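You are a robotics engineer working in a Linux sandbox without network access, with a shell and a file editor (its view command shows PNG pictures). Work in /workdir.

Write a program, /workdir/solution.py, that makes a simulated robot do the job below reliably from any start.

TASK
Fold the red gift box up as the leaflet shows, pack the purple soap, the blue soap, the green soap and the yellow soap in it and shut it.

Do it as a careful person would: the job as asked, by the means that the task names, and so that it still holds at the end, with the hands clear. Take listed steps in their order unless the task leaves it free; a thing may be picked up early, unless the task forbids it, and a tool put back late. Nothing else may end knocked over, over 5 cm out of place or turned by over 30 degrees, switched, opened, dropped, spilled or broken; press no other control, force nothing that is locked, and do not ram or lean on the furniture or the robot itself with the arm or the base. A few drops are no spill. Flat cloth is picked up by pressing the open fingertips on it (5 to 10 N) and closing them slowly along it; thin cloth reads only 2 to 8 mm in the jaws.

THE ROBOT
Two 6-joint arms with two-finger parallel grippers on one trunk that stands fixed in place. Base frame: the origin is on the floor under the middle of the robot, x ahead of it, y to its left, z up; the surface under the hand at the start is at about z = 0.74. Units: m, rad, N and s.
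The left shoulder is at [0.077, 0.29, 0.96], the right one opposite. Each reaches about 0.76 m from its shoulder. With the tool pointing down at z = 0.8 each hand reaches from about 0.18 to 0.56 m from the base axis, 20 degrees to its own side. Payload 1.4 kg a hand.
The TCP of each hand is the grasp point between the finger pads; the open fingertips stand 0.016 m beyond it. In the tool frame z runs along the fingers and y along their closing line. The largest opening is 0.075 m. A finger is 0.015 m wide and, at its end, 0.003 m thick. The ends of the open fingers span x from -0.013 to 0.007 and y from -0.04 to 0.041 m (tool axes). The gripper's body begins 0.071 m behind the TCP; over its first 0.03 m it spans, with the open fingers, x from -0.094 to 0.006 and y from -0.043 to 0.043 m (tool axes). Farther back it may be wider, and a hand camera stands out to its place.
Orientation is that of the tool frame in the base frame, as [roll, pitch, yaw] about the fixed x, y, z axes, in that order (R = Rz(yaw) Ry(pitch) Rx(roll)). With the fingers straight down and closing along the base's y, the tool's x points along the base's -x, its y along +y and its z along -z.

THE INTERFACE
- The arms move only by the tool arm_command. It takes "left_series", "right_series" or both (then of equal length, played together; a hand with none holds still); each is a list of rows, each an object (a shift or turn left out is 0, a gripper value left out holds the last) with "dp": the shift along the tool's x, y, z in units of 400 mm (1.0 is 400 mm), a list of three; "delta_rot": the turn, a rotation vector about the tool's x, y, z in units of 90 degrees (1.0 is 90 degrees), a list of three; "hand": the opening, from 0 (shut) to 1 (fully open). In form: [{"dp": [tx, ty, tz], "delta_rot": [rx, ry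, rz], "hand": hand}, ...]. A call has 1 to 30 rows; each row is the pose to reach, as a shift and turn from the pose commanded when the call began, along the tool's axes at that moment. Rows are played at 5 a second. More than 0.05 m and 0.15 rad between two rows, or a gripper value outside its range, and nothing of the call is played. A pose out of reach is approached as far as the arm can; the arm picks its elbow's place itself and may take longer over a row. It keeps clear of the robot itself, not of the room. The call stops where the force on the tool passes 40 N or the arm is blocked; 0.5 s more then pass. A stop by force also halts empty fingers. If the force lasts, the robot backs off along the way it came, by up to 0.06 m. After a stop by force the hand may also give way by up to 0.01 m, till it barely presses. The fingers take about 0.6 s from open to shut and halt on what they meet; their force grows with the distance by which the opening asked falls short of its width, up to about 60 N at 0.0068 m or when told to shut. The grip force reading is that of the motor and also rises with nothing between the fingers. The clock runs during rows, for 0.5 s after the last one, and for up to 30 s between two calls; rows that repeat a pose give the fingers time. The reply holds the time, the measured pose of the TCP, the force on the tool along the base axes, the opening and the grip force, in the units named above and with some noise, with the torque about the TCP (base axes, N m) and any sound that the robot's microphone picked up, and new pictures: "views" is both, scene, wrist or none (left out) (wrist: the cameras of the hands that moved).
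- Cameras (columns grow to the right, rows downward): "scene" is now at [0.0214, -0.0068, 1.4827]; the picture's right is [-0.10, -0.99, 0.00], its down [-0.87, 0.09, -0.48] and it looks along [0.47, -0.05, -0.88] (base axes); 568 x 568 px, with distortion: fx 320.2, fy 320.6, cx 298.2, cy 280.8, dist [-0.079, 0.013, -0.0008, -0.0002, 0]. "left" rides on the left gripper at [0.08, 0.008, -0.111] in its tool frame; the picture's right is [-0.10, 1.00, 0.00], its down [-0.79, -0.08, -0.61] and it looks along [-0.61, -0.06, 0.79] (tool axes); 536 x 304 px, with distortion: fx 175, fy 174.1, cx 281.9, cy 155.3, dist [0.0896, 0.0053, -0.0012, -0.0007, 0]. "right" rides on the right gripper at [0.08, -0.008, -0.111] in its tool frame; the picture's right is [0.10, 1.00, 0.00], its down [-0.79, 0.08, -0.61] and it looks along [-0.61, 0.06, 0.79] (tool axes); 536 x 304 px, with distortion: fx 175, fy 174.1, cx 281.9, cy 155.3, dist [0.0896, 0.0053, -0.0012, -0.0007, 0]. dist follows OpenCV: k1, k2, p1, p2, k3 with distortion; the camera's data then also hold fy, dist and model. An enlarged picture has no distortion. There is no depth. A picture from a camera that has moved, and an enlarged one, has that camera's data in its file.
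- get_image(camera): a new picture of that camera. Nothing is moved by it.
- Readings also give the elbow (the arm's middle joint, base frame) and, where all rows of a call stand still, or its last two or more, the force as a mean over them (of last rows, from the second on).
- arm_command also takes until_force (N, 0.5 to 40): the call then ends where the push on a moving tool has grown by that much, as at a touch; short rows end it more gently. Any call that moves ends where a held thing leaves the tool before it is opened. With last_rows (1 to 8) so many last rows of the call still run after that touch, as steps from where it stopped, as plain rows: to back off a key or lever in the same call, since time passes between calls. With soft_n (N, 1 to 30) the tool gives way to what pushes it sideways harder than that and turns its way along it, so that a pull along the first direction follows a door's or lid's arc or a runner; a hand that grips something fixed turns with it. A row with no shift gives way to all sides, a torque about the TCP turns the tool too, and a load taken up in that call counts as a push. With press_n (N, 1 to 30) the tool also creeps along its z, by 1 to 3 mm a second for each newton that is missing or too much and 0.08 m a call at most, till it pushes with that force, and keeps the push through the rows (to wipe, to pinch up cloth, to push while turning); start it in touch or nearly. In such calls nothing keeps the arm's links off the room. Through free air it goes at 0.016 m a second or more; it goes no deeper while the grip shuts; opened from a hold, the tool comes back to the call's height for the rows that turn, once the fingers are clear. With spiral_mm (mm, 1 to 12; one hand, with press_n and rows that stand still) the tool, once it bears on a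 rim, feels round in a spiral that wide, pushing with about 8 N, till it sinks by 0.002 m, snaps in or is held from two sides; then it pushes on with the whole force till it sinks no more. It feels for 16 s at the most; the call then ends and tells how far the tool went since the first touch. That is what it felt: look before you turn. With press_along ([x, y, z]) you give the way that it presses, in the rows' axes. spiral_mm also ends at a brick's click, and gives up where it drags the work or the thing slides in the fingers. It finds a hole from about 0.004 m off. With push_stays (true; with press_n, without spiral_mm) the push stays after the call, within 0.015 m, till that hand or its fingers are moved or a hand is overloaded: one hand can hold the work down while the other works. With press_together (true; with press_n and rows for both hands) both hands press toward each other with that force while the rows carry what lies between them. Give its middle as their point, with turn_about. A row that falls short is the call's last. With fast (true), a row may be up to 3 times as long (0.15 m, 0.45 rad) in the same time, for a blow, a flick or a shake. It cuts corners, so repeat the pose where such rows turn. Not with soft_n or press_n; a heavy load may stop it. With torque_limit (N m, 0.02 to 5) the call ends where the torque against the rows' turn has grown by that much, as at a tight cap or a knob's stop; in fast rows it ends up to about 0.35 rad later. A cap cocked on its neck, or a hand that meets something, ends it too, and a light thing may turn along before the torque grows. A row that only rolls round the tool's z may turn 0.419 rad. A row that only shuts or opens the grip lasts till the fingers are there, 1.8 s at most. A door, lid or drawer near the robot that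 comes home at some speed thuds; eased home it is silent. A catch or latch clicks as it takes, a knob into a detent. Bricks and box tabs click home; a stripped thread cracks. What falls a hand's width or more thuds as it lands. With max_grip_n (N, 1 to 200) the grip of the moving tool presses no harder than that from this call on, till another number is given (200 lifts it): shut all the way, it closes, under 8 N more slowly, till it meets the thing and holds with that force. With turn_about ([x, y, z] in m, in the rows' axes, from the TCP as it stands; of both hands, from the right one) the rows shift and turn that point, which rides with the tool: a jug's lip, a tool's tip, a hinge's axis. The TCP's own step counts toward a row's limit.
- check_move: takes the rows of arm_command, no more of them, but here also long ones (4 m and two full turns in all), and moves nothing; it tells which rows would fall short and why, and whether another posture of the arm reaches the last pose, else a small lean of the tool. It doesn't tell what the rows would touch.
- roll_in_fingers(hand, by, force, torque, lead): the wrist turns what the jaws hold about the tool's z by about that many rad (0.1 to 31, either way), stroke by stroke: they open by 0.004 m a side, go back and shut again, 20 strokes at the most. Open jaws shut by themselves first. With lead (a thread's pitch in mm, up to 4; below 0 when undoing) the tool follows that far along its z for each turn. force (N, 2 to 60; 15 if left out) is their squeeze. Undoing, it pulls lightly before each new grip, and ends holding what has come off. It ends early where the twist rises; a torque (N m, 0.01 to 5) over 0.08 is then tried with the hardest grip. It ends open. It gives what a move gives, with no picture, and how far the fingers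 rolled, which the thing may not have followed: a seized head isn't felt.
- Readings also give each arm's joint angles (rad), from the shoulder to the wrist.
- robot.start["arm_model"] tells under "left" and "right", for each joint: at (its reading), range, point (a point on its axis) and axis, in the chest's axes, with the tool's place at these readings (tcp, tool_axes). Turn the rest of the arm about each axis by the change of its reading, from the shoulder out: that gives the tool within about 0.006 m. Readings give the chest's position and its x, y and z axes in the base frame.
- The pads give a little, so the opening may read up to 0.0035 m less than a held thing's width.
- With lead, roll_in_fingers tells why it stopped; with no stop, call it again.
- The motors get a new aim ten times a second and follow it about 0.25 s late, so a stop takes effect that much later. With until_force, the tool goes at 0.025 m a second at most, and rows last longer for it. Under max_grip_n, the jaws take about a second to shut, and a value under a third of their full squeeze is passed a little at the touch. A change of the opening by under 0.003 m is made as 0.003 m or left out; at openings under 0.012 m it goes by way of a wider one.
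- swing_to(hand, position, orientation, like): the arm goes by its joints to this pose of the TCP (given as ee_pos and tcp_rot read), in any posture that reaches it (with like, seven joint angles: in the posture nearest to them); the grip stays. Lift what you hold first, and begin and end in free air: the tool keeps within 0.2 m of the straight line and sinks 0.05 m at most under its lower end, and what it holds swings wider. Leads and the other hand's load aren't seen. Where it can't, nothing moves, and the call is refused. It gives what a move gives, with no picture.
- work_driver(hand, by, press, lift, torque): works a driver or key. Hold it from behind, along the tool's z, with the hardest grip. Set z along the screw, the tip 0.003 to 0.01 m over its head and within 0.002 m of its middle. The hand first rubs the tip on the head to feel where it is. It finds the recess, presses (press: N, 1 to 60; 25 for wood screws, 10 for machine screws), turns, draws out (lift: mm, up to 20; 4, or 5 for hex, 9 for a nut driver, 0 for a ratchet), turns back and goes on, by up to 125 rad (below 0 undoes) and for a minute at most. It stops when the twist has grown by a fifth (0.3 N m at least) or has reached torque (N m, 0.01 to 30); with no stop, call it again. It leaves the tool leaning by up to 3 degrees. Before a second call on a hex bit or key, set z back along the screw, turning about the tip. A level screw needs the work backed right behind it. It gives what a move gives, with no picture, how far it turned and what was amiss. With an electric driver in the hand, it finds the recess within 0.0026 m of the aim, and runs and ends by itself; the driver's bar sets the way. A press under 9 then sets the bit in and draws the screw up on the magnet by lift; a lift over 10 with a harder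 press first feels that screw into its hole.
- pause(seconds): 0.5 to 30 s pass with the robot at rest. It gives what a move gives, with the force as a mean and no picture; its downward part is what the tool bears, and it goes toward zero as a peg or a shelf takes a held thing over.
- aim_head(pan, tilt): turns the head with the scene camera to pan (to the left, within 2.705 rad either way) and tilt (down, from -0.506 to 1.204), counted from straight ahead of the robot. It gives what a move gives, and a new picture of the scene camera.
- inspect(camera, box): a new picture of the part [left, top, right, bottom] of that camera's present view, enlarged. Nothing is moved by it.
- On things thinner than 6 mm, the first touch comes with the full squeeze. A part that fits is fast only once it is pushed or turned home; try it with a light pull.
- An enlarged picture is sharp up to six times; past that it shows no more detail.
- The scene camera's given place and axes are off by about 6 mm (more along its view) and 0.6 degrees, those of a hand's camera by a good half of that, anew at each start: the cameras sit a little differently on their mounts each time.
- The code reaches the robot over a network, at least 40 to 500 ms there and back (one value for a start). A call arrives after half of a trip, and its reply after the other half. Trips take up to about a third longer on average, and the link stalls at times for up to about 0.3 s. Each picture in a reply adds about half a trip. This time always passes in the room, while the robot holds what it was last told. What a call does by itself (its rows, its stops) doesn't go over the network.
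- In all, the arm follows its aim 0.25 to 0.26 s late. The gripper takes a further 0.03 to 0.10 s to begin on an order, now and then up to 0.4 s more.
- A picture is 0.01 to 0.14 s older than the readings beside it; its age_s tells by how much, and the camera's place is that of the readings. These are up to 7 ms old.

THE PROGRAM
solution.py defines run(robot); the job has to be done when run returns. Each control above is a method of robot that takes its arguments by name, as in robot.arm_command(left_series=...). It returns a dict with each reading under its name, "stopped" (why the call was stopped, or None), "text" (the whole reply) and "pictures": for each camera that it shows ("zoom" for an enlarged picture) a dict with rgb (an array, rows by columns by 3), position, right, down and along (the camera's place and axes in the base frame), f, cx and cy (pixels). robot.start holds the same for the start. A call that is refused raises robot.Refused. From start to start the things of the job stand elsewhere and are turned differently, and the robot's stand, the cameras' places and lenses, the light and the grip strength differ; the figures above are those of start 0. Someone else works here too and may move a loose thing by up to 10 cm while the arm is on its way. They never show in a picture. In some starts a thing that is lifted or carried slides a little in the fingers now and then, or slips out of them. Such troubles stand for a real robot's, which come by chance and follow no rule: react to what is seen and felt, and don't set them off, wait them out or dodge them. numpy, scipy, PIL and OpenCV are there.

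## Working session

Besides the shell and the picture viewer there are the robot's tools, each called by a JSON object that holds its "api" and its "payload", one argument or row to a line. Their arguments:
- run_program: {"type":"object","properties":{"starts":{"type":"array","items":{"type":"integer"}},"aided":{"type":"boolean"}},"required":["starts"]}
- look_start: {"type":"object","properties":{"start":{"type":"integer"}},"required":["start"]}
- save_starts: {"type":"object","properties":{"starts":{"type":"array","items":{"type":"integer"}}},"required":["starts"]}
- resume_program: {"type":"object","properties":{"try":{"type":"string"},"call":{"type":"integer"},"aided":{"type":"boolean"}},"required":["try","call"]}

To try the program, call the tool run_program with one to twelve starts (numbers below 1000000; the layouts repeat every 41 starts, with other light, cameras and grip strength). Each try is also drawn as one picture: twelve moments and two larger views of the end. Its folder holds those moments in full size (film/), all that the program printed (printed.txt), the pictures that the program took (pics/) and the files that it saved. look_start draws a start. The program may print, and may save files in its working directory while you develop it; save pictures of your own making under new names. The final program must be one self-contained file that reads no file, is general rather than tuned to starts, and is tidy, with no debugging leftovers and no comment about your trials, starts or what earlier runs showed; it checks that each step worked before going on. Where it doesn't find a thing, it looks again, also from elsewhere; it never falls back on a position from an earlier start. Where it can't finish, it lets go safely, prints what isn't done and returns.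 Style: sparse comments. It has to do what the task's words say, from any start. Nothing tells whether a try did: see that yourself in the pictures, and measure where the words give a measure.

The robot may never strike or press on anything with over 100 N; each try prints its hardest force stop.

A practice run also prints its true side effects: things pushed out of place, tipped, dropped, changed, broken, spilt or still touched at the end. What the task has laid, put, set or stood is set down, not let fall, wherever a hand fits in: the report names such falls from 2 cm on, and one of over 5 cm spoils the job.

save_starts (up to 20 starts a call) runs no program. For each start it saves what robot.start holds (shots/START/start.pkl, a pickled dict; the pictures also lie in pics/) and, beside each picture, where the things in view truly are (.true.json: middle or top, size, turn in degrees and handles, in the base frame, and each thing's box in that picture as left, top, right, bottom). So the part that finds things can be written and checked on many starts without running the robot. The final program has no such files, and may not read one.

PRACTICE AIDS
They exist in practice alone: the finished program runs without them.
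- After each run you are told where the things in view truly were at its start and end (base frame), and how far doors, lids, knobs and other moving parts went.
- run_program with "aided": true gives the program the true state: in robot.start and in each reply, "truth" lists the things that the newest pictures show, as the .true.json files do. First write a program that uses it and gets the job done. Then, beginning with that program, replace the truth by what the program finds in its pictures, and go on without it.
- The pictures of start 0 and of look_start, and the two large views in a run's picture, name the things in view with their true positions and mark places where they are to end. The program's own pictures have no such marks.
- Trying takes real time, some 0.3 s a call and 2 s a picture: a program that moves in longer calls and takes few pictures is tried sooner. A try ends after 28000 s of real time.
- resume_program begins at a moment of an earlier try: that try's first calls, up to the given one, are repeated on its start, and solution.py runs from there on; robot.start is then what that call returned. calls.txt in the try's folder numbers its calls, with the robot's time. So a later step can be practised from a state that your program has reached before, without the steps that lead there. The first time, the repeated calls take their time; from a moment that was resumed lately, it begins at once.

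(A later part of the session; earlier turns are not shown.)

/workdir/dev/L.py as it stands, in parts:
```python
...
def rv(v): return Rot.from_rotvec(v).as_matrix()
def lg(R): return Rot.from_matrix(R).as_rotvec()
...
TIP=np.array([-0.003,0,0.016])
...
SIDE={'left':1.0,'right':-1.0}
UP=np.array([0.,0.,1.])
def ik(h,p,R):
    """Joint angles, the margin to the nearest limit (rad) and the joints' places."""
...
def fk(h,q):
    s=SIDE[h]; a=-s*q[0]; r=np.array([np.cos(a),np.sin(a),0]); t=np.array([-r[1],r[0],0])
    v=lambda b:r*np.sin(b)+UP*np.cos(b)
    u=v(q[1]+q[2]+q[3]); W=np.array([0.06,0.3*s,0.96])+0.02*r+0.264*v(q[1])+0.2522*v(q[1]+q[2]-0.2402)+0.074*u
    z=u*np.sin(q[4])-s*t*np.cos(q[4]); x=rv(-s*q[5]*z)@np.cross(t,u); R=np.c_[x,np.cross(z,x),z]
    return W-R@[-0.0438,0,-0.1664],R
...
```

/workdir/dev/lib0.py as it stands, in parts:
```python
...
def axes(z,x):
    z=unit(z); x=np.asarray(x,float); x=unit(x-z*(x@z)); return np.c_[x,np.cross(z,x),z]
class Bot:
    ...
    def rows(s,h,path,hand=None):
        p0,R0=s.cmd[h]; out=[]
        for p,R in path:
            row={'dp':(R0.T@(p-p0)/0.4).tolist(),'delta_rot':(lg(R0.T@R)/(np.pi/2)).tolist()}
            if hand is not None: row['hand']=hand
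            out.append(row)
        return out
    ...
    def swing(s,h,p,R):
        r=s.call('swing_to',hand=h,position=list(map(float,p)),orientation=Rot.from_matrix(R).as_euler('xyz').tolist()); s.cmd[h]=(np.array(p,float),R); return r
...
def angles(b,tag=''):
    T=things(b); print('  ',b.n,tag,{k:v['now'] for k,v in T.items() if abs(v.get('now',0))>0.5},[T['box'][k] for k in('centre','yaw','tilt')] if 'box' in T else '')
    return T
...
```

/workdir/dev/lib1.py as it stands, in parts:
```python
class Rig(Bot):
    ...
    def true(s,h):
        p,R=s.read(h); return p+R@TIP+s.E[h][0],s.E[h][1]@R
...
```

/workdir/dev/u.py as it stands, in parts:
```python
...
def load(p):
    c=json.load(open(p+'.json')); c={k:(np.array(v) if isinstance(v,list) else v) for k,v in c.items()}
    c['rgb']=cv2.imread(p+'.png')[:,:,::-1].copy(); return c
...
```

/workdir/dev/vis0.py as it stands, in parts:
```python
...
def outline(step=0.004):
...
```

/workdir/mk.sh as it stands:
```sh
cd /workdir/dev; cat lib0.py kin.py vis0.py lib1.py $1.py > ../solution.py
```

```bash
cd /workdir && cat > dev/t4.py <<'E'
import sys,pickle; sys.path.insert(0,'dev')
from L import *
def chain(h,q):
    s=SIDE[h]; a=-s*q[0]; r=np.array([np.cos(a),np.sin(a),0]); t=np.array([-r[1],r[0],0]); v=lambda b:r*np.sin(b)+UP*np.cos(b)
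    O=np.array([0.06,0.3*s,0.96]); S=O+0.02*r; E=S+0.264*v(q[1]); F=E+0.2522*v(q[1]+q[2]-0.2402); u=v(q[1]+q[2]+q[3]); W=F+0.074*u
    p,R=fk(h,q); return O,S,E,F,W,p,R,r,t,u
def grav(h,q):
    O,S,E,F,W,p,R,r,t,u=chain(h,q); G=W+R[:,2]*0.07
    M=[((S+E)/2,1.4),((E+F)/2,1.0),((F+W)/2,0.45),(W,0.4),(G,0.6)]
    tq=lambda P,ax,ms:sum(np.cross(c-P,[0,0,-9.81*m])@ax for c,m in ms)
    a5=np.cross(t,u)*SIDE[h]
    return np.array([0,tq(S,t,M),tq(E,t,M[1:]),tq(F,t,M[2:]),tq(W,-a5,M[4:]),0])
def fit(h,d,names,show=False):
    D=[e for e in d['D'] if e['n']>80]; size=dict(off=6,mount=6,box=3,comp=6,back=6,gback=6,gear=6)
    prior=dict(off=0.05,mount=np.r_[[0.004]*3,[0.008]*3],box=np.array([0.002,0.002,0.01]),comp=0.05,back=0.02,gback=0.02,gear=0.02)
    def unpack(x):
        o={k:np.zeros(n) for k,n in size.items()}; i=0
        for k in names: o[k]=x[i:i+size[k]]; i+=size[k]
        return o
    G=[grav(h,e['q']) for e in D]; Sg=[np.zeros(6)]+[np.tanh((b['q']-a['q'])/0.02) for a,b in zip(D,D[1:])]
    def f(x):
        o=unpack(x); r=[]
        for e,g,sg in zip(D,G,Sg):
            p,R=fk(h,e['q']+o['off']+o['comp']*g+o['back']*sg+o['gback']*np.tanh(g/0.05)+o['gear']*(e['q']-[0.5,0.8,1.2,0.8,1.57,0]))
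            p0,R0=fk(h,e['q']); p=p+(e['p']-p0)
            cp=p+R@(d['t0']+o['mount'][:3]); cR=R@rv(o['mount'][3:])
            Q=rv(e['x'][3:]); ab=e['p']+e['R']@TIP; mp=ab+Q@(e['p']+e['R']@d['t0']-ab)+e['x'][:3]; mR=Q@e['R']
            Bq=rv([0,0,o['box'][2]]); mp=d['c0']+Bq@(mp-d['c0'])+np.r_[o['box'][:2],0]; mR=Bq@mR
            lever=TIP-d['t0']
            r.append(np.r_[((mp+mR@lever)-(cp+cR@lever))*1000,np.degrees(lg(mR@cR.T))*4])
        return np.r_[np.concatenate(r),np.concatenate([o[k]/prior[k] for k in names])]
    s=least_squares(f,np.zeros(sum(size[k] for k in names)),loss='soft_l1'); R=s.fun[:6*len(D)].reshape(-1,6); o=unpack(s.x)
    print(names,'rms mm',np.sqrt((R[:,:3]**2).mean(0)).round(1),'deg',(np.sqrt((R[:,3:]**2).mean(0))/4).round(2))
    if show:
        for k in names: print('    ',k,np.round(np.r_[o[k][:3]*1000,np.degrees(o[k][3:])] if k=='mount' else o[k]*1000 if k=='box' else np.degrees(o[k]),2))
        if show>1: print(np.c_[R.round(1),np.array(G).round(2)[:,1:5]])
if __name__=='__main__':
  for run in sys.argv[1:]:
    for (S,h),d in pickle.load(open(run+'/cal.pkl','rb')).items():
        if len(d['D'])<10: continue
        print(S,h)
        fit(h,d,['off','mount','box'],1); fit(h,d,['off','mount','box','comp'],1); fit(h,d,['off','mount','box','comp','back'],1); fit(h,d,['off','mount','box','comp','back','gback','gear'],1)
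E
python dev/t4.py runs/018_start0 runs/018_start34
```

```text
0 left
['off', 'mount', 'box'] rms mm [1.7 1.8 1.5] deg [0.25 0.32 0.47]
     off [ 0.57  0.41  0.06 -1.17  1.7   1.77]
     mount [ 1.   -1.66 -4.54 -0.15  0.18  0.01]
     box [  2.02  -1.01 -14.87]
['off', 'mount', 'box', 'comp'] rms mm [1.7 1.6 1.5] deg [0.22 0.22 0.47]
     off [ 0.58 -0.41 -0.65 -1.25  1.75  1.78]
     mount [ 0.66 -1.68 -3.03 -0.08  0.17  0.01]
     box [  2.1   -1.16 -14.72]
     comp [0.   0.05 0.18 0.52 0.37 0.  ]
['off', 'mount', 'box', 'comp', 'back'] rms mm [1.7 1.5 1.5] deg [0.22 0.23 0.45]
     off [ 0.58 -0.4  -0.25 -1.37  1.75  1.77]
     mount [ 0.76 -1.57 -3.25 -0.11  0.19  0.  ]
     box [  1.85  -0.96 -15.12]
     comp [-0.    0.04  0.11  0.6   0.17 -0.  ]
     back [ 0.   -0.04 -0.06  0.04 -0.04 -0.09]
['off', 'mount', 'box', 'comp', 'back', 'gback', 'gear'] rms mm [1.7 1.5 1.4] deg [0.22 0.21 0.45]
     off [ 0.62 -1.21  0.28 -1.39  1.79  1.82]
     mount [ 0.72 -1.53 -3.31 -0.1   0.17  0.  ]
     box [  2.29  -1.28 -14.15]
     comp [-0.    0.15 -0.05  0.86  0.37  0.  ]
     back [ 0.01 -0.04 -0.06  0.02 -0.04 -0.09]
     gback [-0.   -0.18  0.04  0.06  0.22 -0.  ]
     gear [-0.13 -0.55  0.1   0.33  0.49 -0.02]
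34 left
['off', 'mount', 'box'] rms mm [1.4 0.9 1.1] deg [0.32 0.32 0.27]
     off [-0.8   0.83 -0.08  3.92  0.3   0.33]
     mount [-2.42 -1.08  3.17 -0.12 -0.64  0.02]
     box [-10.61   3.43   9.03]
['off', 'mount', 'box', 'comp'] rms mm [1.1 0.9 0.9] deg [0.36 0.26 0.27]
     off [-0.78  0.1  -0.27  3.86  0.33  0.33]
     mount [-2.52 -1.18  4.35 -0.09 -0.63  0.02]
     box [-10.63   3.13   8.8 ]
     comp [-0.    0.05  0.03  0.54  0.31  0.  ]
['off', 'mount', 'box', 'comp', 'back'] rms mm [1.1 0.9 0.9] deg [0.36 0.26 0.27]
     off [-0.8  -0.01 -0.55  3.91  0.33  0.32]
     mount [-2.66 -1.28  4.5  -0.08 -0.63  0.02]
     box [-10.5    3.04   8.83]
     comp [-0.    0.06  0.08  0.56  0.51  0.  ]
     back [-0.02 -0.    0.05  0.03  0.07 -0.03]
['off', 'mount', 'box', 'comp', 'back', 'gback', 'gear'] rms mm [1.1 0.9 0.9] deg [0.35 0.25 0.28]
     off [-0.79  0.05 -0.55  3.97  0.39  0.33]
     mount [-2.69 -1.3   4.62 -0.06 -0.65  0.02]
     box [-10.41   2.99   8.96]
     comp [ 0.    0.06  0.09  0.49 -0.62 -0.  ]
     back [-0.02  0.    0.05  0.02  0.06 -0.04]
     gback [-0.    0.01 -0.09 -0.02  0.26  0.  ]
     gear [-0.03 -0.02 -0.06 -0.08  0.09  0.01]
```

```bash
cd /workdir && cat > dev/t5.py <<'E'
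import sys,pickle; sys.path.insert(0,'dev')
from L import *
from t4 import grav
for run in sys.argv[1:]:
  for (S,h),d in pickle.load(open(run+'/cal.pkl','rb')).items():
    D=[e for e in d['D'] if e['n']>80]
    if len(D)<10: continue
    def dq(x):
        out=[]
        for e in D:
            Q=rv(e['x'][3:]); ab=e['p']+e['R']@TIP; mp=ab+Q@(e['p']+e['R']@d['t0']-ab)+e['x'][:3]; mR=Q@e['R']
            Bq=rv(x[9:12]); mp=d['c0']+Bq@(mp-d['c0'])+x[6:9]; mR=Bq@mR
            R=mR@rv(x[3:6]).T; p=mp-R@(d['t0']+x[:3]); out.append(ik(h,p,R)[0]-e['q'])
        return np.degrees(np.array(out))
    def f(x):
        a=dq(x); return np.r_[((a-a.mean(0))/0.2).ravel(),x[:3]/0.004,x[3:6]/0.008,x[6:9]/0.01,x[9:]/[0.002,0.002,0.01]]
    x=least_squares(f,np.zeros(12),x_scale=0.001).x; a=dq(x); print(S,h,np.round(x*1000,1)); print(a.mean(0).round(2),a.std(0).round(2))
    q=np.array([e['q'] for e in D]); dd=np.r_[np.zeros((1,6)),np.diff(q,axis=0)]
    print(np.c_[(a-a.mean(0)).round(2),dd.round(2)])
E
python dev/t5.py runs/018_start0 runs/018_start34
```

```text
0 left [  0.1  -0.1  -2.   -1.2   0.6   0.1   3.   -0.7   2.5 -11.6  14.5  -1.2]
[ 0.16 -0.22  0.38 -0.86  0.87  2.43] [0.26 0.47 0.98 0.91 0.43 0.51]
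[[ 0.4  -0.31 -0.16  0.32 -0.15  0.39  0.    0.    0.    0.    0.    0.  ]
 [ 0.1  -0.12 -0.16  0.08  0.33  0.54  0.04  0.42  0.09 -0.97 -0.7  -0.03]
 [-0.08  0.05  0.03 -0.07  0.16  0.18  0.04 -0.02  0.07 -0.19  0.13 -0.64]
 [-0.19 -0.28  0.44 -0.16  0.2  -0.03  0.19  0.03 -0.07  0.1   0.02 -0.45]
 [ 0.19 -0.62  0.92 -0.1   0.7   0.07  0.2   0.21 -0.48  0.1   0.3   0.37]
 [-0.34  0.81 -1.39  1.08 -0.24 -0.66 -0.17  0.24 -0.24  0.18 -0.33  0.36]
 [ 0.18 -0.13  0.39 -0.02  0.54  0.22  0.09  0.07 -0.26  0.12  0.47  0.32]
 [ 0.17 -0.17  0.45 -0.15  0.16 -0.    0.14 -0.31  0.31  0.29  0.18 -0.29]
 [ 0.07  0.23 -0.49  0.33  0.11  0.11 -0.14  0.24 -0.16  0.22 -0.08 -0.07]
 [ 0.    0.13 -0.36  0.32 -0.03  0.11  0.04 -0.01 -0.03  0.01  0.06 -0.2 ]
 [ 0.22 -0.23 -0.18  0.38  0.23  0.4  -0.2  -0.06  0.09  0.08 -0.12 -0.18]
 [ 0.2  -0.62  0.98 -0.74  0.11 -0.   -0.1   0.06 -0.12  0.02 -0.67  0.3 ]
 [-0.04  0.82 -1.62  1.44 -0.15  0.27  0.15 -0.39  0.59 -0.66  0.87  0.93]
 [ 0.1   0.15 -0.2   0.15 -0.16 -0.13  0.16  0.04 -0.13  0.09  0.13 -0.31]
 [-0.92 -1.21  3.04 -2.91 -1.59 -1.97  0.05  0.22 -0.05 -0.34  0.18  0.02]
 [ 0.04  0.9  -1.81  1.76 -0.27  0.32 -0.21 -0.13  0.08  0.21 -0.12  0.64]
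 [-0.15 -0.27  0.6  -0.51  0.06 -0.2   0.09  0.23 -0.43  0.45 -0.57 -0.28]
 [-0.03  0.48 -1.02  0.74 -0.03  0.2  -0.24 -0.04  0.28 -0.35 -0.41  0.2 ]
 [ 0.14  0.09  0.02 -0.34 -0.02  0.18 -0.04 -0.33  0.51 -0.47 -0.08  0.12]
 [-0.16  0.24 -0.01 -0.44 -0.18 -0.24  0.26 -0.03  0.22 -0.37  0.31  0.47]
 [-0.21 -0.12  0.68 -1.35 -0.43 -0.56 -0.27  0.26 -0.65  1.41 -0.28 -0.39]
 [ 0.11  0.1   0.11 -0.25  0.37  0.41  0.18 -0.56  0.94 -1.27  0.61 -2.85]
 [ 0.2   0.06 -0.27  0.43  0.32  0.41  0.15  0.26 -0.43  0.6   0.45 -0.25]]
34 left [ -2.    1.2   2.1  -4.8 -10.5  -0.7 -11.6   1.4   1.8  -6.1  10.8   4.8]
[-0.72  1.33 -1.27  4.71 -0.39  0.34] [0.23 0.46 0.9  0.7  0.28 0.28]
[[ 0.21  0.38  0.25 -0.48 -0.63  0.38  0.    0.    0.    0.    0.    0.  ]
 [ 0.19 -0.08 -0.29  0.18  0.03  0.25  1.01  0.64 -0.16 -0.88 -0.73  0.92]
 [ 0.56 -0.16 -0.28  0.42  0.63  0.71  0.29  0.38 -0.57  0.08  0.13 -0.3 ]
 [-0.02 -0.27  0.37  0.32 -0.01 -0.16  0.17 -0.28  0.32 -0.22  0.33 -0.36]
 [ 0.26 -0.32 -0.06  0.62  0.19  0.15 -0.41 -0.11  0.32 -0.08 -0.33  0.04]
 [ 0.22 -0.46  0.67 -0.04  0.13  0.13  0.18 -0.03  0.01  0.07  0.02 -0.46]
 [-0.05  0.55 -1.01  0.45  0.01 -0.07  0.25  0.36 -0.67  0.76  0.59  0.69]
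 [ 0.14 -0.21  0.35 -0.53  0.25  0.33 -0.13  0.11 -0.21  0.13 -0.   -0.01]
 [-0.07 -0.08  0.25 -0.33 -0.05  0.24  0.04 -0.04  0.03 -0.03  0.06 -0.19]
 [ 0.23  0.23 -0.18  0.06  0.19  0.01  0.11 -0.31  0.32 -0.28 -0.    0.28]
 [-0.02  0.21 -0.2  -0.01 -0.18 -0.08 -0.07 -0.04  0.33 -0.27  0.14  0.12]
 [-0.06  0.22 -0.21 -0.28 -0.37 -0.46 -0.02  0.   -0.2   0.06  0.05  0.34]
 [-0.14  0.7  -1.5   0.9  -0.23 -0.14 -0.16  0.    0.03 -0.04 -0.12  0.32]
 [-0.36  0.28 -0.52 -0.08 -0.5  -0.44  0.24  0.21 -0.07 -0.3   0.32 -0.26]
 [ 0.39 -0.15  0.16 -0.04  0.42  0.29 -0.09  0.19 -0.47  0.29 -0.55 -0.18]
 [-0.13  0.63 -1.13  0.39  0.08  0.18  0.01 -0.13  0.16  0.56  0.11  0.08]
 [-0.08 -0.89  1.99 -1.78  0.21 -0.28 -0.01  0.11 -0.2   0.05 -0.04  0.15]
 [-0.15  0.29 -0.58  0.39 -0.18 -0.15 -0.34 -0.38  0.83 -0.94 -0.7   0.58]
 [-0.09 -0.23  0.77 -0.7  -0.15 -0.02  0.45 -0.03  0.05 -0.29  1.19 -1.34]
 [-0.3   0.92 -1.82  1.54  0.06 -0.2   0.1   0.34 -0.62  1.15 -0.07 -1.23]
 [-0.18 -0.8   2.04 -1.52  0.15 -0.16 -0.26 -0.41  0.68 -0.6  -0.03 -0.47]
 [-0.18 -0.5   0.51  0.49  0.15 -0.22  0.12 -0.11  0.29 -0.35 -0.25 -0.06]
 [-0.37 -0.23  0.41  0.02 -0.18 -0.29  0.14  0.4  -0.48 -0.04  0.61  0.34]]
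```

```bash
cd /workdir
python - <<'E'
import json,numpy as np
for s in range(41):
    T=json.load(open(f'/workdir/shots/{s}/pics/000_scene.true.json'))['things']
    b=[t for t in T if t['name']=='red gift box']; l=[t for t in T if 'leaflet' in t['name']]
    so=[np.round(t['centre'][:2],2).tolist() for t in T if t['name']=='soap']
    print(s,b and (b[0]['centre'][:2],b[0]['yaw']),l and (l[0]['centre'][:2],l[0]['yaw']),str(so).replace(' ','').replace('0.','.'))
E
```

```text
0 ([0.401, -0.169], 145.0) [] [[.55,.16],[.4,.14],[.34,.05],[.55,.07]]
1 ([0.352, -0.116], 126.0) ([0.478, -0.348], -135.0) [[.66,.17],[.59,-.0],[.48,.08],[.55,.13]]
2 ([0.364, -0.026], 133.0) [] [[.66,.25],[.52,.2],[.7,.11],[.62,-.03]]
3 ([0.348, -0.137], 138.0) [] [[.44,.14],[.59,.2],[.65,-.0],[.75,.16]]
4 ([0.257, -0.073], 144.0) [] [[.49,.23],[.68,.13],[.41,.12],[.55,.05]]
5 ([0.352, -0.183], 134.0) [] [[.48,.02],[.62,.14],[.57,-.07],[.64,-.17]]
6 ([0.375, -0.193], -175.0) [] [[.53,.06],[.56,.26],[.43,.08],[.33,.11]]
7 ([0.281, -0.149], 136.0) ([0.44, -0.32], -136.0) [[.43,.14],[.51,.21],[.6,-.01],[.67,.15]]
8 ([0.326, -0.212], 121.0) [] [[.64,.17],[.52,-.01],[.61,-.17],[.5,.11]]
9 ([0.312, -0.211], 134.0) [] [[.44,-.0],[.51,.05],[.56,-.1],[.63,.06]]
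10 ([0.301, -0.119], 113.0) ([0.518, -0.314], -135.0) [[.5,.12],[.72,.18],[.55,.05],[.62,-.04]]
11 ([0.308, -0.17], 128.0) ([0.479, -0.423], -135.0) [[.52,.05],[.46,.12],[.66,-.04],[.65,.12]]
12 ([0.351, 0.117], 156.0) [] [[.27,.34],[.4,.47],[.56,.56],[.31,.48]]
13 ([0.254, -0.158], 147.0) ([0.434, -0.402], -135.0) [[.39,.11],[.57,.24],[.48,.05],[.54,.11]]
14 ([0.258, -0.208], 143.0) ([0.432, -0.467], -135.0) [[.39,-.02],[.59,.05],[.58,-.19],[.48,-.05]]
15 ([0.401, -0.139], 131.0) [] [[.47,.11],[.63,.15],[.72,.04],[.75,.23]]
16 ([0.293, -0.216], 102.0) ([0.467, -0.432], -135.0) [[.5,-.03],[.55,.11],[.71,-.16],[.62,-.06]]
17 ([0.505, -0.21], 157.0) [] [[.49,.09],[.45,.2],[.63,.14],[.56,.22]]
18 ([0.299, -0.158], 132.0) [] [[.48,.04],[.57,.18],[.57,-.14],[.66,-.03]]
19 ([0.381, -0.195], 174.0) [] [[.32,.07],[.37,.21],[.43,.12],[.59,.08]]
20 ([0.36, -0.154], 136.0) [] [[.74,-.05],[.54,.16],[.57,.03],[.64,.13]]
21 ([0.402, -0.202], 148.0) [] [[.6,.08],[.39,.22],[.34,.12],[.44,.12]]
22 ([0.313, -0.155], 135.0) ([0.432, -0.396], -135.0) [[.39,.08],[.56,.13],[.47,.03],[.59,-.06]]
23 ([0.396, -0.031], 130.0) ([0.526, -0.239], -135.0) [[.65,.08],[.69,.31],[.52,.19],[.53,.33]]
24 ([0.293, -0.25], 117.0) ([0.434, -0.467], -137.0) [[.55,-.17],[.65,.07],[.45,.07],[.5,-.05]]
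25 ([0.347, -0.042], 146.0) [] [[.47,.14],[.53,.24],[.63,-.03],[.66,.23]]
26 ([0.345, 0.168], 169.0) [] [[.29,.46],[.4,.47],[.4,.57],[.53,.49]]
27 ([0.307, -0.055], 131.0) ([0.452, -0.313], -135.0) [[.6,-.04],[.62,.1],[.51,.15],[.41,.18]]
28 ([0.316, -0.11], 126.0) [] [[.41,.12],[.5,.09],[.6,-.07],[.61,.15]]
29 ([0.429, -0.264], 179.0) [] [[.44,.05],[.38,.23],[.55,.22],[.7,.05]]
30 ([0.253, -0.112], 143.0) ([0.402, -0.357], -136.0) [[.45,.11],[.58,.22],[.51,.02],[.62,-.01]]
31 ([0.375, -0.128], 114.0) ([0.538, -0.361], -135.0) [[.58,.08],[.64,.2],[.71,-.01],[.63,.04]]
32 ([0.326, -0.235], 131.0) ([0.503, -0.467], -135.0) [[.44,.02],[.7,.06],[.54,-.09],[.64,-.2]]
33 ([0.377, -0.098], 122.0) ([0.522, -0.311], -136.0) [[.53,.18],[.57,.27],[.64,.02],[.74,.13]]
34 ([0.42, -0.153], 137.0) [] [[.6,.01],[.59,.12],[.69,-.04],[.75,.08]]
35 ([0.34, -0.136], 129.0) [] [[.43,.12],[.48,.2],[.59,.26],[.51,.07]]
36 ([0.313, -0.113], 115.0) [] [[.54,.05],[.71,-.02],[.57,-.06],[.65,.12]]
37 ([0.274, -0.174], 127.0) ([0.432, -0.396], -135.0) [[.45,.01],[.64,.12],[.55,-.1],[.57,.07]]
38 ([0.268, -0.132], 125.0) ([0.432, -0.326], -135.0) [[.48,.08],[.55,-.02],[.46,.22],[.54,.16]]
39 ([0.354, 0.14], -178.0) [] [[.39,.54],[.29,.36],[.48,.6],[.48,.43]]
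40 ([0.29, -0.204], 105.0) ([0.467, -0.432], -135.0) [[.52,-.01],[.52,.13],[.57,-.1],[.67,.06]]
```

```bash
mkdir -p /workdir/src && cd /workdir/src && cat > a_math.py <<'E'
import cv2
import numpy as np
from scipy.ndimage import map_coordinates
from scipy.optimize import least_squares
from scipy.spatial.transform import Rotation

MM, DEG = 0.001, np.pi / 180
EX, EY, UP = np.eye(3)
TABLE = 0.74


class Failed(Exception):
    pass


def unit(v):
    v = np.asarray(v, float)
    return v / np.linalg.norm(v, axis=-1, keepdims=True)


def dot(a, b):
    return (a * b).sum(-1)


def turn(w):
    return Rotation.from_rotvec(w).as_matrix()


def rotvec(R):
    return Rotation.from_matrix(R[..., :3, :3]).as_rotvec()


def pose(p=(0, 0, 0), R=np.eye(3)):
    p, R = np.asarray(p, float), np.asarray(R, float)
    T = np.zeros(np.broadcast_shapes(p.shape[:-1], R.shape[:-2]) + (4, 4))
    T[..., :3, :3], T[..., :3, 3], T[..., 3, 3] = R, p, 1
    return T


def inv(T):
    R = np.swapaxes(T[..., :3, :3], -1, -2)
    return pose(-(R @ T[..., :3, 3:])[..., 0], R)


def apply(T, P):
    return np.asarray(P, float) @ T[:3, :3].T + T[:3, 3]


def shifted(T, d):
    return pose(T[..., :3, 3] + d, T[..., :3, :3])


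def backed(T, d):
    return shifted(T, -d * T[..., :3, 2])


def frame(z, x):
    z = unit(z)
    x = unit(x - z * dot(np.asarray(x, float), z)[..., None])
    return np.stack([x, np.cross(z, x), z + 0 * x], -1)


def gap(A, B):
    """Shift and turn (world axes) that lead from A to B."""
    return np.r_[B[:3, 3] - A[:3, 3], rotvec(B[:3, :3] @ A[:3, :3].T)]


def nudged(T, d):
    return pose(T[:3, 3] + d[:3], turn(d[3:]) @ T[:3, :3])


def between(A, B, step=0.04, swing=0.13):
    d = gap(A, B)
    n = max(1, int(np.ceil(max(np.linalg.norm(d[:3]) / step, np.linalg.norm(d[3:]) / swing))))
    return [nudged(A, d * i / n) for i in range(1, n + 1)]


def wrap(a, period=2 * np.pi):
    return (a + period / 2) % period - period / 2


E
cat > b_arm.py <<'E'
# A hand's pose is that of the point between its fingertips.
SIDE = {"left": 1.0, "right": -1.0}
OTHER = {"left": "right", "right": "left"}
TIP = pose([-0.003, 0, 0.016])
WRIST = np.array([-0.0408, 0, -0.1824])
LOW = np.array([-2.583, -1.536, 0.035, -1.536, 0.035, -2.059])
HIGH = np.array([3.019, 2.059, 3.054, 1.536, 3.107, 2.059])
UPPER, FORE, NECK, KINK, JAWS = 0.264, 0.2522, 0.074, 0.2402, 0.075

# Spheres (x, y, z, radius) that fill a finger and the rest of the hand.
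FINGER = MM * np.array([
    [5, 1.5, -2, 2], [-5, 1.5, -2, 2], [5, 3, -15, 3], [-6, 3, -15, 3], [-18, 3, -15, 3], [3, 6, -30, 6],
    [-14, 5, -30, 5], [-31, 5, -30, 5], [0, 11, -48, 9], [-25, 10, -48, 9], [-48, 8, -48, 8],
    [-2, 16, -66, 11], [-30, 16, -66, 11], [-58, 14, -66, 11], [-80, 12, -75, 11]])
PALM = MM * np.array([[x, y, -100, 18] for x in (-6, -41, -76) for y in (-28, 0, 28)]
                     + [[-41, 0, -135, 36], [83, 0, -127, 17], [55, 0, -135, 8], [28, 0, -140, 8]])
LINK_RADII = MM * np.array([38, 38, 44, 38, 38, 40, 42, 48, 44, 44, 44, 55])
N_FINGERS = 2 * len(FINGER)
N_HAND = N_FINGERS + len(PALM)
RADII = np.r_[FINGER[:, 3], FINGER[:, 3], PALM[:, 3], LINK_RADII]


def links(hand, q):
    """The hand's pose and the places of shoulder, elbow, fourth joint and wrist."""
    s = SIDE[hand]
    q = np.asarray(q, float)
    a, b, c, d, e, f = (q[..., i, None] for i in range(6))
    out = np.cos(a) * EX - s * np.sin(a) * EY
    across = np.cross(UP, out)

    def bent(angle):
        return out * np.sin(angle) + UP * np.cos(angle)

    shoulder = [0.06, 0.3 * s, 0.96] + 0.02 * out
    elbow = shoulder + UPPER * bent(b)
    fourth = elbow + FORE * bent(b + c - KINK)
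    u = bent(b + c + d)
    wrist = fourth + NECK * u
    z = u * np.sin(e) - s * across * np.cos(e)
    x = np.cross(across, u)
    x = x * np.cos(f) - s * np.cross(z, x) * np.sin(f)
    R = np.stack([x, np.cross(z, x), z], -1)
    return pose(wrist - R @ WRIST, R), shoulder, elbow, fourth, wrist


def joints(hand, T):
    """Joint angles for a pose, and how far (rad) they stay from their limits."""
    s = SIDE[hand]
    R = T[..., :3, :3]
    d = T[..., :3, 3] + R @ WRIST - [0.06, 0.3 * s, 0.96]
    out = unit(d * [1, 1, 0])
    across, x, z = np.cross(UP, out), R[..., 0], R[..., 2]
    pitch = np.arctan2(dot(z, out), z[..., 2]) % (2 * np.pi)
    u = out * np.sin(pitch)[..., None] + UP * np.cos(pitch)[..., None]
    x0 = np.cross(across, u)
    e = d - NECK * u - 0.02 * out
    reach = np.linalg.norm(e, axis=-1)
    bend = np.arccos(np.clip((reach ** 2 - UPPER ** 2 - FORE ** 2) / (2 * UPPER * FORE), -1, 1))
    second = np.arctan2(dot(e, out), e[..., 2]) - np.arctan2(FORE * np.sin(bend), UPPER + FORE * np.cos(bend))
    q = np.stack([-s * np.arctan2(out[..., 1], out[..., 0]), second, bend + KINK, pitch - second - bend - KINK,
                  np.pi / 2 + s * np.arcsin(np.clip(dot(z, across), -1, 1)),
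                  -s * np.arctan2(dot(np.cross(x0, x), z), dot(x0, x))], -1)
    room = np.minimum(q - LOW, HIGH - q - [0, 0, 0, 0, 0.2, 0]).min(-1)
    return q, np.minimum(np.minimum(room, q[..., 4] - 0.25), (UPPER + FORE - reach) * 8)


def spheres(hand, q, opening):
    T, shoulder, elbow, fourth, wrist = links(hand, q)
    finger = FINGER[:, :3] + [0, opening / 2, 0]
    P = np.r_[finger, finger * [1, -1, 1], PALM[:, :3]] @ np.swapaxes(T[..., :3, :3], -1, -2) + T[..., None, :3, 3]
    arm = [wrist, (wrist + fourth) / 2]
    arm += [fourth + (elbow - fourth) * t for t in (0, 0.2, 0.4, 0.6, 0.8)]
    arm += [elbow + (shoulder - elbow) * t for t in (0, 0.25, 0.5, 0.75, 1)]
    return np.concatenate([P, np.stack(arm, -2)], -2)


class Arm:
    """Where an arm truly is for its readings; learnt from what its camera sees."""
    SPREAD = np.r_[0.02, 0.02, 0.02, 0.05, 0.04, 0.04, [0.003] * 3, [0.007] * 3, 0.008, 0.008, 0.003]

    def __init__(self, hand, start):
        self.hand = hand
        self.errors = np.zeros(len(self.SPREAD))
        self.mount = inv(self.read(start)) @ camera_pose(start["pictures"][hand])
        self.views = []

    def read(self, reply):
        R = Rotation.from_euler("xyz", reply[self.hand + "_tcp_rot"]).as_matrix()
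        return pose(reply[self.hand + "_ee_pos"], R) @ TIP

    def slack(self, q, errors):
        pitch = q[..., 1:4].sum(-1, keepdims=True)
        return errors[:6] + np.sin(pitch) * [0, 0, 0.003, 0.012, 0, 0]

    def true(self, T, errors=None):
        errors = self.errors if errors is None else errors
        q = joints(self.hand, T)[0]
        off = T[..., :3, 3] - links(self.hand, q)[0][..., :3, 3]
        return shifted(links(self.hand, q + self.slack(q, errors))[0], errors[12:15] + off)

    def solve(self, T):
        q, room = joints(self.hand, shifted(T, -self.errors[12:15]))
        asked = q - self.slack(q, self.errors)
        return q, np.minimum(room, np.minimum(asked - LOW, HIGH - asked).min(-1))

    def order(self, T):
        q = self.solve(T)[0]
        return links(self.hand, q - self.slack(q, self.errors))[0]

    def at(self, q):
        return shifted(links(self.hand, q)[0], self.errors[12:15])

    def camera(self, T, errors=None):
        errors = self.errors if errors is None else errors
        return self.true(T, errors) @ nudged(self.mount, errors[6:12])

    def learn(self, reading, seen):
        self.views.append((reading, seen))
        readings, seen = (np.array(v) for v in zip(*self.views))
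        tip = inv(self.mount)

        def misfit(errors):
            A, B = self.camera(readings, errors) @ tip, seen @ tip
            turned = rotvec(A[:, :3, :3] @ np.swapaxes(B[:, :3, :3], 1, 2))
            return np.r_[(A - B)[:, :3, 3].ravel() / 0.0013, turned.ravel() / 0.005, errors / self.SPREAD]

        self.errors = least_squares(misfit, self.errors, loss="soft_l1", f_scale=2, x_scale=self.SPREAD).x


E
cat > c_box.py <<'E'
# The blank in mm: x to its right side, y to the lid. Each panel has a parent, the middle of its crease,
# the way from there to its free edge, and an outline.
def mirrored(half):
    return half + [(-x, y) for x, y in half[::-1]]


PANELS = {
    "base": (None, (0, 0), (1, 0), mirrored([(91.5, -86.5), (91.5, 86.5)])),
    "front": ("base", (0, -86.5), (0, -1), mirrored([(91.5, -86.5), (91.5, -134.6)])),
    "rim": ("front", (0, -134.6), (0, -1), mirrored([(88.5, -134.6), (88.5, -141.4)])),
    "inner": ("rim", (0, -141.4), (0, -1),
              mirrored([(88.5, -141.4), (85.5, -186), (68, -186), (66, -189), (34, -189), (32, -186)])),
    "back": ("base", (0, 86.5), (0, 1), mirrored([(91.5, 86.5), (91.5, 134.5)])),
    "lid": ("back", (0, 134.5), (0, 1), mirrored([(87, 134.5), (87, 297.7)])),
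    "flap": ("lid", (0, 297.7), (0, 1), mirrored([(82, 297.7), (71, 336.5)]))}
for _mark, _s in (("+", 1), ("-", -1)):
    for _name, _parent, _crease, _way, _outline in (
            ("side", "base", (91.5, 0), (1, 0), [(91.5, -83.2), (139.7, -83.2), (139.7, 83.2), (91.5, 83.2)]),
            ("front ear", "side" + _mark, (116, -83.2), (0, -1),
             [(94.5, -83.2), (94.5, -141.7), (129, -141.7), (138, -123), (138, -83.2)]),
            ("back ear", "side" + _mark, (116, 83.2), (0, 1),
             [(94.5, 83.2), (94.5, 137.3), (128, 137.3), (138, 119), (138, 83.2)]),
            ("wing", "lid", (87, 216), (1, 0),
             [(87, 141), (96, 146), (106, 153), (116, 166), (127, 184), (127, 276), (87, 290)])):
        PANELS[_name + _mark] = (_parent, (_s * _crease[0], _crease[1]), (_s * _way[0], _way[1]),
                                 [(_s * x, y) for x, y in _outline])
HALF_CARD = 1.5 * MM
FLAT, OUTLINE, EXTENT = {}, {}, {}
for _name, (_parent, _crease, _way, _outline) in PANELS.items():
    FLAT[_name] = pose(MM * np.r_[_crease, 0], frame(UP, np.r_[_way, 0.0]))
    _P = apply(inv(FLAT[_name]), MM * np.c_[_outline, np.zeros(len(_outline))])
    OUTLINE[_name] = _P if np.cross(_P, np.roll(_P, -1, 0))[:, 2].sum() > 0 else _P[::-1]
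    EXTENT[_name] = pose((_P.max(0) + _P.min(0)) / 2), (_P.max(0) - _P.min(0)) / 2 + HALF_CARD * UP
CREASES = [name for name in PANELS if name != "base"]
JOINT = {name: inv(FLAT[PANELS[name][0]]) @ FLAT[name] for name in CREASES}


def hinge(degrees):
    c, s = np.cos(degrees * DEG), np.sin(degrees * DEG)
    return np.array([[c, 0, -s, 0], [0, 1, 0, 0], [s, 0, c, 0], [0, 0, 0, 1]])


def lying(x, y, yaw):
    return pose([x, y, TABLE + HALF_CARD], turn([0, 0, yaw]))


class Box:
    """The base's pose and each crease's angle in degrees."""

    def __init__(self, T, angles=None):
        self.T = T
        self.angles = dict(angles or dict.fromkeys(CREASES, 0.0))

    def but(self, angles=(), T=None):
        return Box(self.T if T is None else T, {**self.angles, **dict(angles)})

    def frames(self):
        F = {"base": self.T}
        for name in CREASES:
            F[name] = F[PANELS[name][0]] @ JOINT[name] @ hinge(self.angles[name])
        return F

    def point(self, x, y, z):
        return apply(self.T, MM * np.array([x, y, z - 1.5]))

    def way(self, x, y, z):
        return self.T[:3, :3] @ unit([x, y, z])

    def blocks(self, without=()):
        return [(F @ EXTENT[name][0], EXTENT[name][1]) for name, F in self.frames().items() if name not in without]

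    def corners(self):
        return np.concatenate([apply(F, OUTLINE[name]) for name, F in self.frames().items()])

    @property
    def yaw(self):
        return np.arctan2(self.T[1, 0], self.T[0, 0])


E
cd /workdir; python - <<'E'
import json
for r in ('006_start19',):
    L=json.load(open(f'/workdir/runs/{r}/log.json'))
    print([l for l in L if l['name']=='check_move'])
E
grep -n -i "short\|check\|reach" runs/006_start19/printed.txt | cut -c1-600; grep -h "body" runs/*/printed.txt | cut -c1-400 | head -5
```

```text
[{'n': 13, 'name': 'check_move', 'stopped': None, 'right hand would fall short': "row 1 (row 1: the arm can't take that pose from this posture; short by 0.362 m and 0.0 rad; no clear posture reaches the last pose from here)", 'truth': [{'name': 'red gift box', 'centre': [0.38, -0.195, 0.741], 'size': [0.183, 0.173, 0.003], 'yaw': 174.0, 'tilt': 0, 'foot_top_z': [0.74, 0.743]}, {'name': 'soap', 'centre': [0.319, 0.068, 0.75], 'size': [0.068, 0.044, 0.021], 'yaw': 77.0, 'tilt': 0, 'foot_top_z': [0.74, 0.761]}, {'name': 'red gift box inside', 'top': [0.38, -0.197, 0.743], 'size': [0.156, 0.136], 'yaw': 174.0}, {'name': 'soap', 'centre': [0.372, 0.214, 0.75], 'size': [0.068, 0.044, 0.021], 'yaw': 25.0, 'tilt': 0, 'foot_top_z': [0.74, 0.761]}, {'name': 'soap', 'centre': [0.427, 0.116, 0.75], 'size': [0.068, 0.044, 0.021], 'yaw': -137.0, 'tilt': 0, 'foot_top_z': [0.74, 0.761]}, {'name': 'soap', 'centre': [0.588, 0.078, 0.75], 'size': [0.068, 0.044, 0.021], 'yaw': -52.0, 'tilt': 0, 'foot_top_z': [0.74, 0.761]}, {'name': 'red gift box right side', 'centre': [0.265, -0.183, 0.742], 'moves': 'turns', 'axis': [0.11, 0.99, 0.0], 'pivot': [0.289, -0.185, 0.741], 'now': 0.1, 'shut_open': [90.0, 0.0]}, {'name': 'red gift box front wall', 'centre': [0.392, -0.085,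 0.742], 'moves': 'turns', 'axis': [0.99, -0.11, 0.0], 'pivot': [0.39, -0.109, 0.741], 'now': 0.0, 'shut_open': [90.0, 0.0]}, {'name': 'red gift box back wall', 'centre': [0.368, -0.305, 0.742], 'moves': 'turns', 'axis': [-0.99, 0.11, 0.0], 'pivot': [0.371, -0.281, 0.741], 'now': 0.0, 'shut_open': [90.0, 0.0]}, {'name': 'red gift box left side', 'centre': [0.495, -0.208, 0.742], 'moves': 'turns', 'axis': [-0.11, -0.99, 0.0], 'pivot': [0.471, -0.205, 0.741], 'now': 0.0, 'shut_open': [90.0, 0.0]}, {'name': 'red gift box wall top', 'centre': [0.395, -0.058, 0.742], 'moves': 'turns', 'axis': [0.99, -0.11, 0.0], 'pivot': [0.395, -0.061, 0.742], 'now': -0.0, 'shut_open': [90.0, 0.0]}, {'name': 'red gift box right back ear', 'centre': [0.254, -0.292, 0.742], 'handles': [[0.256, -0.313, 0.742]], 'moves': 'turns', 'axis': [-0.99, 0.11, 0.0], 'pivot': [0.256, -0.265, 0.742], 'now': 0.0, 'shut_open': [90.0, 0.0]}, {'name': 'red gift box right front ear', 'centre': [0.278, -0.071, 0.742], 'handles': [[0.284, -0.049, 0.742]], 'moves': 'turns', 'axis': [0.99, -0.11, 0.0], 'pivot': [0.274, -0.1, 0.742], 'now': 0.0, 'shut_open': [90.0, 0.0]}, {'name': 'red gift box inner wall', 'centre': [0.398, -0.031, 0.742], 'handles': [[0.4, -0.015, 0.742]], 'moves': 'turns', 'axis': [0.99, -0.11, 0.0], 'pivot': [0.396, -0.055, 0.742], 'now': -0.0, 'shut_open': [90.0, 0.0]}, {'name': 'red gift box left back ear', 'centre': [0.483, -0.317, 0.742], 'handles': [[0.471, -0.336, 0.742]], 'moves': 'turns', 'axis': [-0.99, 0.11, 0.0], 'pivot': [0.487, -0.29, 0.742], 'now': 0.0, 'shut_open': [90.0, 0.0]}, {'name': 'red gift box left front ear', 'centre': [0.507, -0.096, 0.742], 'handles': [[0.5, -0.072, 0.742]], 'moves': 'turns', 'axis': [0.99, -0.11, 0.0], 'pivot': [0.505, -0.125, 0.742], 'now': -0.0, 'shut_open':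 [90.0, 0.0]}]}]
15:right hand would fall short: row 1 (row 1: the arm can't take that pose from this posture; short by 0.362 m and 0.0 rad; no clear posture reaches the last pose from here) dict_keys(['stopped', 'text', 'right hand would fall short', 'truth', 'pictures'])
   ! 48 left hand out of reach, approached as far as the arm can: row 2 (row 2: the arm would meet the robot's body; short by 0.005 m and 0.0 rad)
   ! 15 left hand out of reach, approached as far as the arm can: row 3 (row 3: the arm would meet the robot's body; short by 0.022 m and 0.0 rad)
   ! 16 left hand out of reach, approached as far as the arm can: row 1 (row 1: the arm would meet the robot's body; short by 0.027 m and 0.0 rad)
   ! 17 left hand out of reach, approached as far as the arm can: row 1 (row 1: the arm would meet the robot's body; short by 0.029 m and 0.0 rad)
   ! 19 left hand out of reach, approached as far as the arm can: row 1 (row 1: the arm would meet the robot's body; short by 0.028 m and 0.0 rad)
```

```bash
cd /workdir && cat > dev/e10.py <<'E'
def run(robot):
    b=Rig(robot); rng=np.random.default_rng(1); out=[]
    def chk(h,path):
        r=robot.check_move(**{h+'_series':b.rows(h,path)}); t=r.get(h+' hand would fall short')
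        out.append((h,[(p.tolist(),R.tolist()) for p,R in path],t,b.cmd[OT[h]][0].tolist(),b.cmd[OT[h]][1].tolist())); return t
    OT={'left':'right','right':'left'}
    b.swing('right',[0.2,-0.52,1.02],axes(-UP,[-0.5,0.8,0]))
    h='left'; D=axes(-UP,[0,1,0])
    for x,y in((0.1,0.1),(0.14,0.1),(0.16,0.1),(0.18,0.1),(0.2,0.1),(0.22,0.1),(0.1,0.),(0.14,0),(0.18,0)):
        print(x,y,chk(h,[(np.array([x,y,0.97]),D),(np.array([x,y,0.80]),D)]))
    n=0
    while n<170:
        t=rng.uniform(0,1.3); a=rng.uniform(-1.5,1.0); y=rng.uniform(0,6.3)
        R=axes([np.sin(t)*np.cos(a),np.sin(t)*np.sin(a),-np.cos(t)],[np.cos(y),np.sin(y),0])
        p=np.array([0.42,rng.uniform(-0.2,0.3),rng.uniform(0.74,0.9)]); e=p-[0.3,0,0]
        if min(ik(h,p+(e-p)*s,R)[1] for s in np.arange(0,0.8,0.1))<0.1: continue
        chk(h,[(p,R),(e,R)]); n+=1
    for P,Q in(([0.38,-0.08,0.8],axes([0,0.3,-1],[-1,0,0])),([0.36,-0.05,0.8],axes([0.3,0.3,-1],[0,-1,0])),([0.36,-0.05,0.8],axes([0,0.1,-1],[-0.3,1,0]))):
        b.swing('left',[0.3,0.3,0.95],axes(-UP,[-1,0,0])); b.swing('right',P,Q); n=0
        while n<40:
            t=rng.uniform(0,0.9); a=rng.uniform(0,6.3); y=rng.uniform(0,6.3)
            R=axes([np.sin(t)*np.cos(a),np.sin(t)*np.sin(a),-np.cos(t)],[np.cos(y),np.sin(y),0])
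            p=np.array([rng.uniform(0.3,0.45),0.25,rng.uniform(0.76,0.86)]); e=p-[0,0.33,0]
            if min(ik(h,p+(e-p)*s,R)[1] for s in np.arange(0,0.9,0.1))<0.1: continue
            chk(h,[(p,R),(e,R)]); n+=1
    json.dump(out,open('probe.json','w'))
    print([o[2] for o in out[10:14]])
E
sh mk.sh e10
```

```text
(no output)
```

{"api": "run_program", "payload": {
  "starts": [25]
}}

```text
start 25: the program ran to its end; ended at 108 s after 306 calls; force stops 3, the hardest at 47 N; side effects: none; picture: runs/019_start25/film.png
truly, at the start (base frame, m): red gift box middle [0.347, -0.042, 0.741], turned 146.0 degrees; soap middle [0.474, 0.14, 0.75], turned -123.0 degrees; red gift box inside top [0.346, -0.043, 0.743], turned 146.0 degrees; soap middle [0.534, 0.237, 0.75], turned 35.0 degrees; soap middle [0.627, -0.034, 0.75], turned 8.0 degrees; soap middle [0.656, 0.233, 0.75], turned 44.0 degrees; red gift box back wall middle [0.285, -0.134, 0.741], turned to -0.0 degrees (shut 90.0, open 0.0); red gift box right side middle [0.251, 0.023, 0.741], turned to 0.0 degrees (shut 90.0, open 0.0); red gift box left side middle [0.443, -0.107, 0.741], turned to 0.0 degrees (shut 90.0, open 0.0); red gift box right back ear middle [0.19, -0.069, 0.741], turned to 0.0 degrees (shut 90.0, open 0.0); red gift box left back ear middle [0.381, -0.198, 0.741], turned to 0.0 degrees (shut 90.0, open 0.0); red gift box front wall middle [0.409, 0.05, 0.741], turned to -0.0 degrees (shut 90.0, open 0.0); red gift box lid middle [0.226, -0.221, 0.741], turned to 0.0 degrees (shut 90.0, open 0.0); red gift box wall top middle [0.425, 0.072, 0.741], turned to -0.0 degrees (shut 90.0, open 0.0); red gift box right front ear middle [0.314, 0.116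, 0.741], turned to -0.0 degrees (shut 90.0, open 0.0); red gift box left front ear middle [0.506, -0.014, 0.741], turned to -0.0 degrees (shut 90.0, open 0.0)
truly, at the end (base frame, m): red gift box middle [0.347, -0.042, 0.741], turned 146.0 degrees; soap middle [0.474, 0.14, 0.75], turned -123.0 degrees; red gift box inside top [0.346, -0.043, 0.743], turned 146.0 degrees; soap middle [0.534, 0.237, 0.75], turned 35.0 degrees; soap middle [0.634, -0.028, 0.75], turned 7.0 degrees; soap middle [0.656, 0.233, 0.75], turned 44.0 degrees; red gift box left side middle [0.443, -0.107, 0.741], turned to 0.0 degrees (shut 90.0, open 0.0); red gift box front wall middle [0.409, 0.05, 0.741], turned to -0.0 degrees (shut 90.0, open 0.0); red gift box back wall middle [0.285, -0.134, 0.741], turned to -0.0 degrees (shut 90.0, open 0.0); red gift box right side middle [0.251, 0.023, 0.741], turned to 0.0 degrees (shut 90.0, open 0.0); red gift box wall top middle [0.425, 0.072, 0.741], turned to -0.0 degrees (shut 90.0, open 0.0); red gift box left front ear middle [0.506, -0.014, 0.741], turned to -0.0 degrees (shut 90.0, open 0.0); red gift box left back ear middle [0.381, -0.198, 0.741], turned to 0.0 degrees (shut 90.0, open 0.0); red gift box inner wall middle [0.44, 0.095, 0.741], turned to 0.0 degrees (shut 90.0, open 0.0); red gift box right front ear middle [0.314, 0.116, 0.741], turned to -0.0 degrees (shut 90.0, open 0.0); red gift box right back ear middle [0.19, -0.069, 0.741], turned to 0.0 degrees (shut 90.0, open 0.0)
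truly, parts that move: red gift box back wall turns from 90 (shut) to 0 (open) degrees: -0 at the start, -0 to -0 on the way, -0 at the end; red gift box right side turns from 90 (shut) to 0 (open) degrees: 0 at the start, 0 to 0 on the way, 0 at the end; red gift box left side turns from 90 (shut) to 0 (open) degrees: 0 at the start, 0 to 0 on the way, 0 at the end; red gift box right back ear turns from 90 (shut) to 0 (open) degrees: 0 at the start, 0 to 0 on the way, 0 at the end; red gift box left back ear turns from 90 (shut) to 0 (open) degrees: 0 at the start, 0 to 0 on the way, 0 at the end; red gift box front wall turns from 90 (shut) to 0 (open) degrees: -0 at the start, -0 to -0 on the way, -0 at the end; red gift box lid turns from 90 (shut) to 0 (open) degrees: 0 at the start, 0 to 0 on the way, 0 at the end; red gift box wall top turns from 90 (shut) to 0 (open) degrees: -0 at the start, -0 to -0 on the way, -0 at the end
0.1 0.1 row 2 (row 2: the arm would meet the robot's body; short by 0.075 m and 0.0 rad; no clear posture reaches the last pose from here)
0.14 0.1 row 2 (row 2: the arm would meet the robot's body; short by 0.075 m and 0.0 rad; no clear posture reaches the last pose from here)
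0.16 0.1 row 2 (row 2: the arm would meet the robot's body; short by 0.075 m and 0.0 rad; no clear posture reaches the last pose from here)
0.18 0.1 row 2 (row 2: the arm would meet the robot's body; short by 0.075 m and 0.0 rad; no clear posture reaches the last pose from here)
0.2 0.1 row 2 (row 2: the arm would meet the robot's body; short by 0.075 m and 0.0 rad; no clear posture reaches the last pose from here)
0.22 0.1 row 2 (row 2: the arm would meet the robot's body; short by 0.016 m and 0.0 rad; no clear posture reaches the last pose from here; it does with the tool turned by [0.0, 0.262, 0.0] rad about the base axes)
0.1 0.0 row 2 (row 2: the arm would meet the robot's body; short by 0.075 m and 0.0 rad; no clear posture reaches the last pose from here)
0.14 0 row 2 (row 2: the arm would meet the robot's body; short by 0.075 m and 0.0 rad; no clear posture reaches the last pose from here)
0.18 0 row 2 (row 2: the arm would meet the robot's body; short by 0.075 m and 0.0 rad; no clear posture reaches the last pose from here)
["row 2 (row 2: the arm would meet the robot's body; short by 0.177 m and 0.0 rad; no clear posture reaches the last pose from here)", "row 2 (row 2: the arm would meet the robot's body; short by 0.156 m and 0.0 rad; no clear posture reaches the last pose from here)", "row 2 (row 2: the arm would meet the robot's body; short by 0.141 m and 0.0 rad; no clear posture reaches the last pose from here)", "row 2 (row 2: the arm would meet the robot's body; short by 0.061 m and 0.0 rad; no clear posture reaches the last pose from here; it does with the tool turned by [0.017, 0.524, -0.087] rad about the base axes)"]
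```

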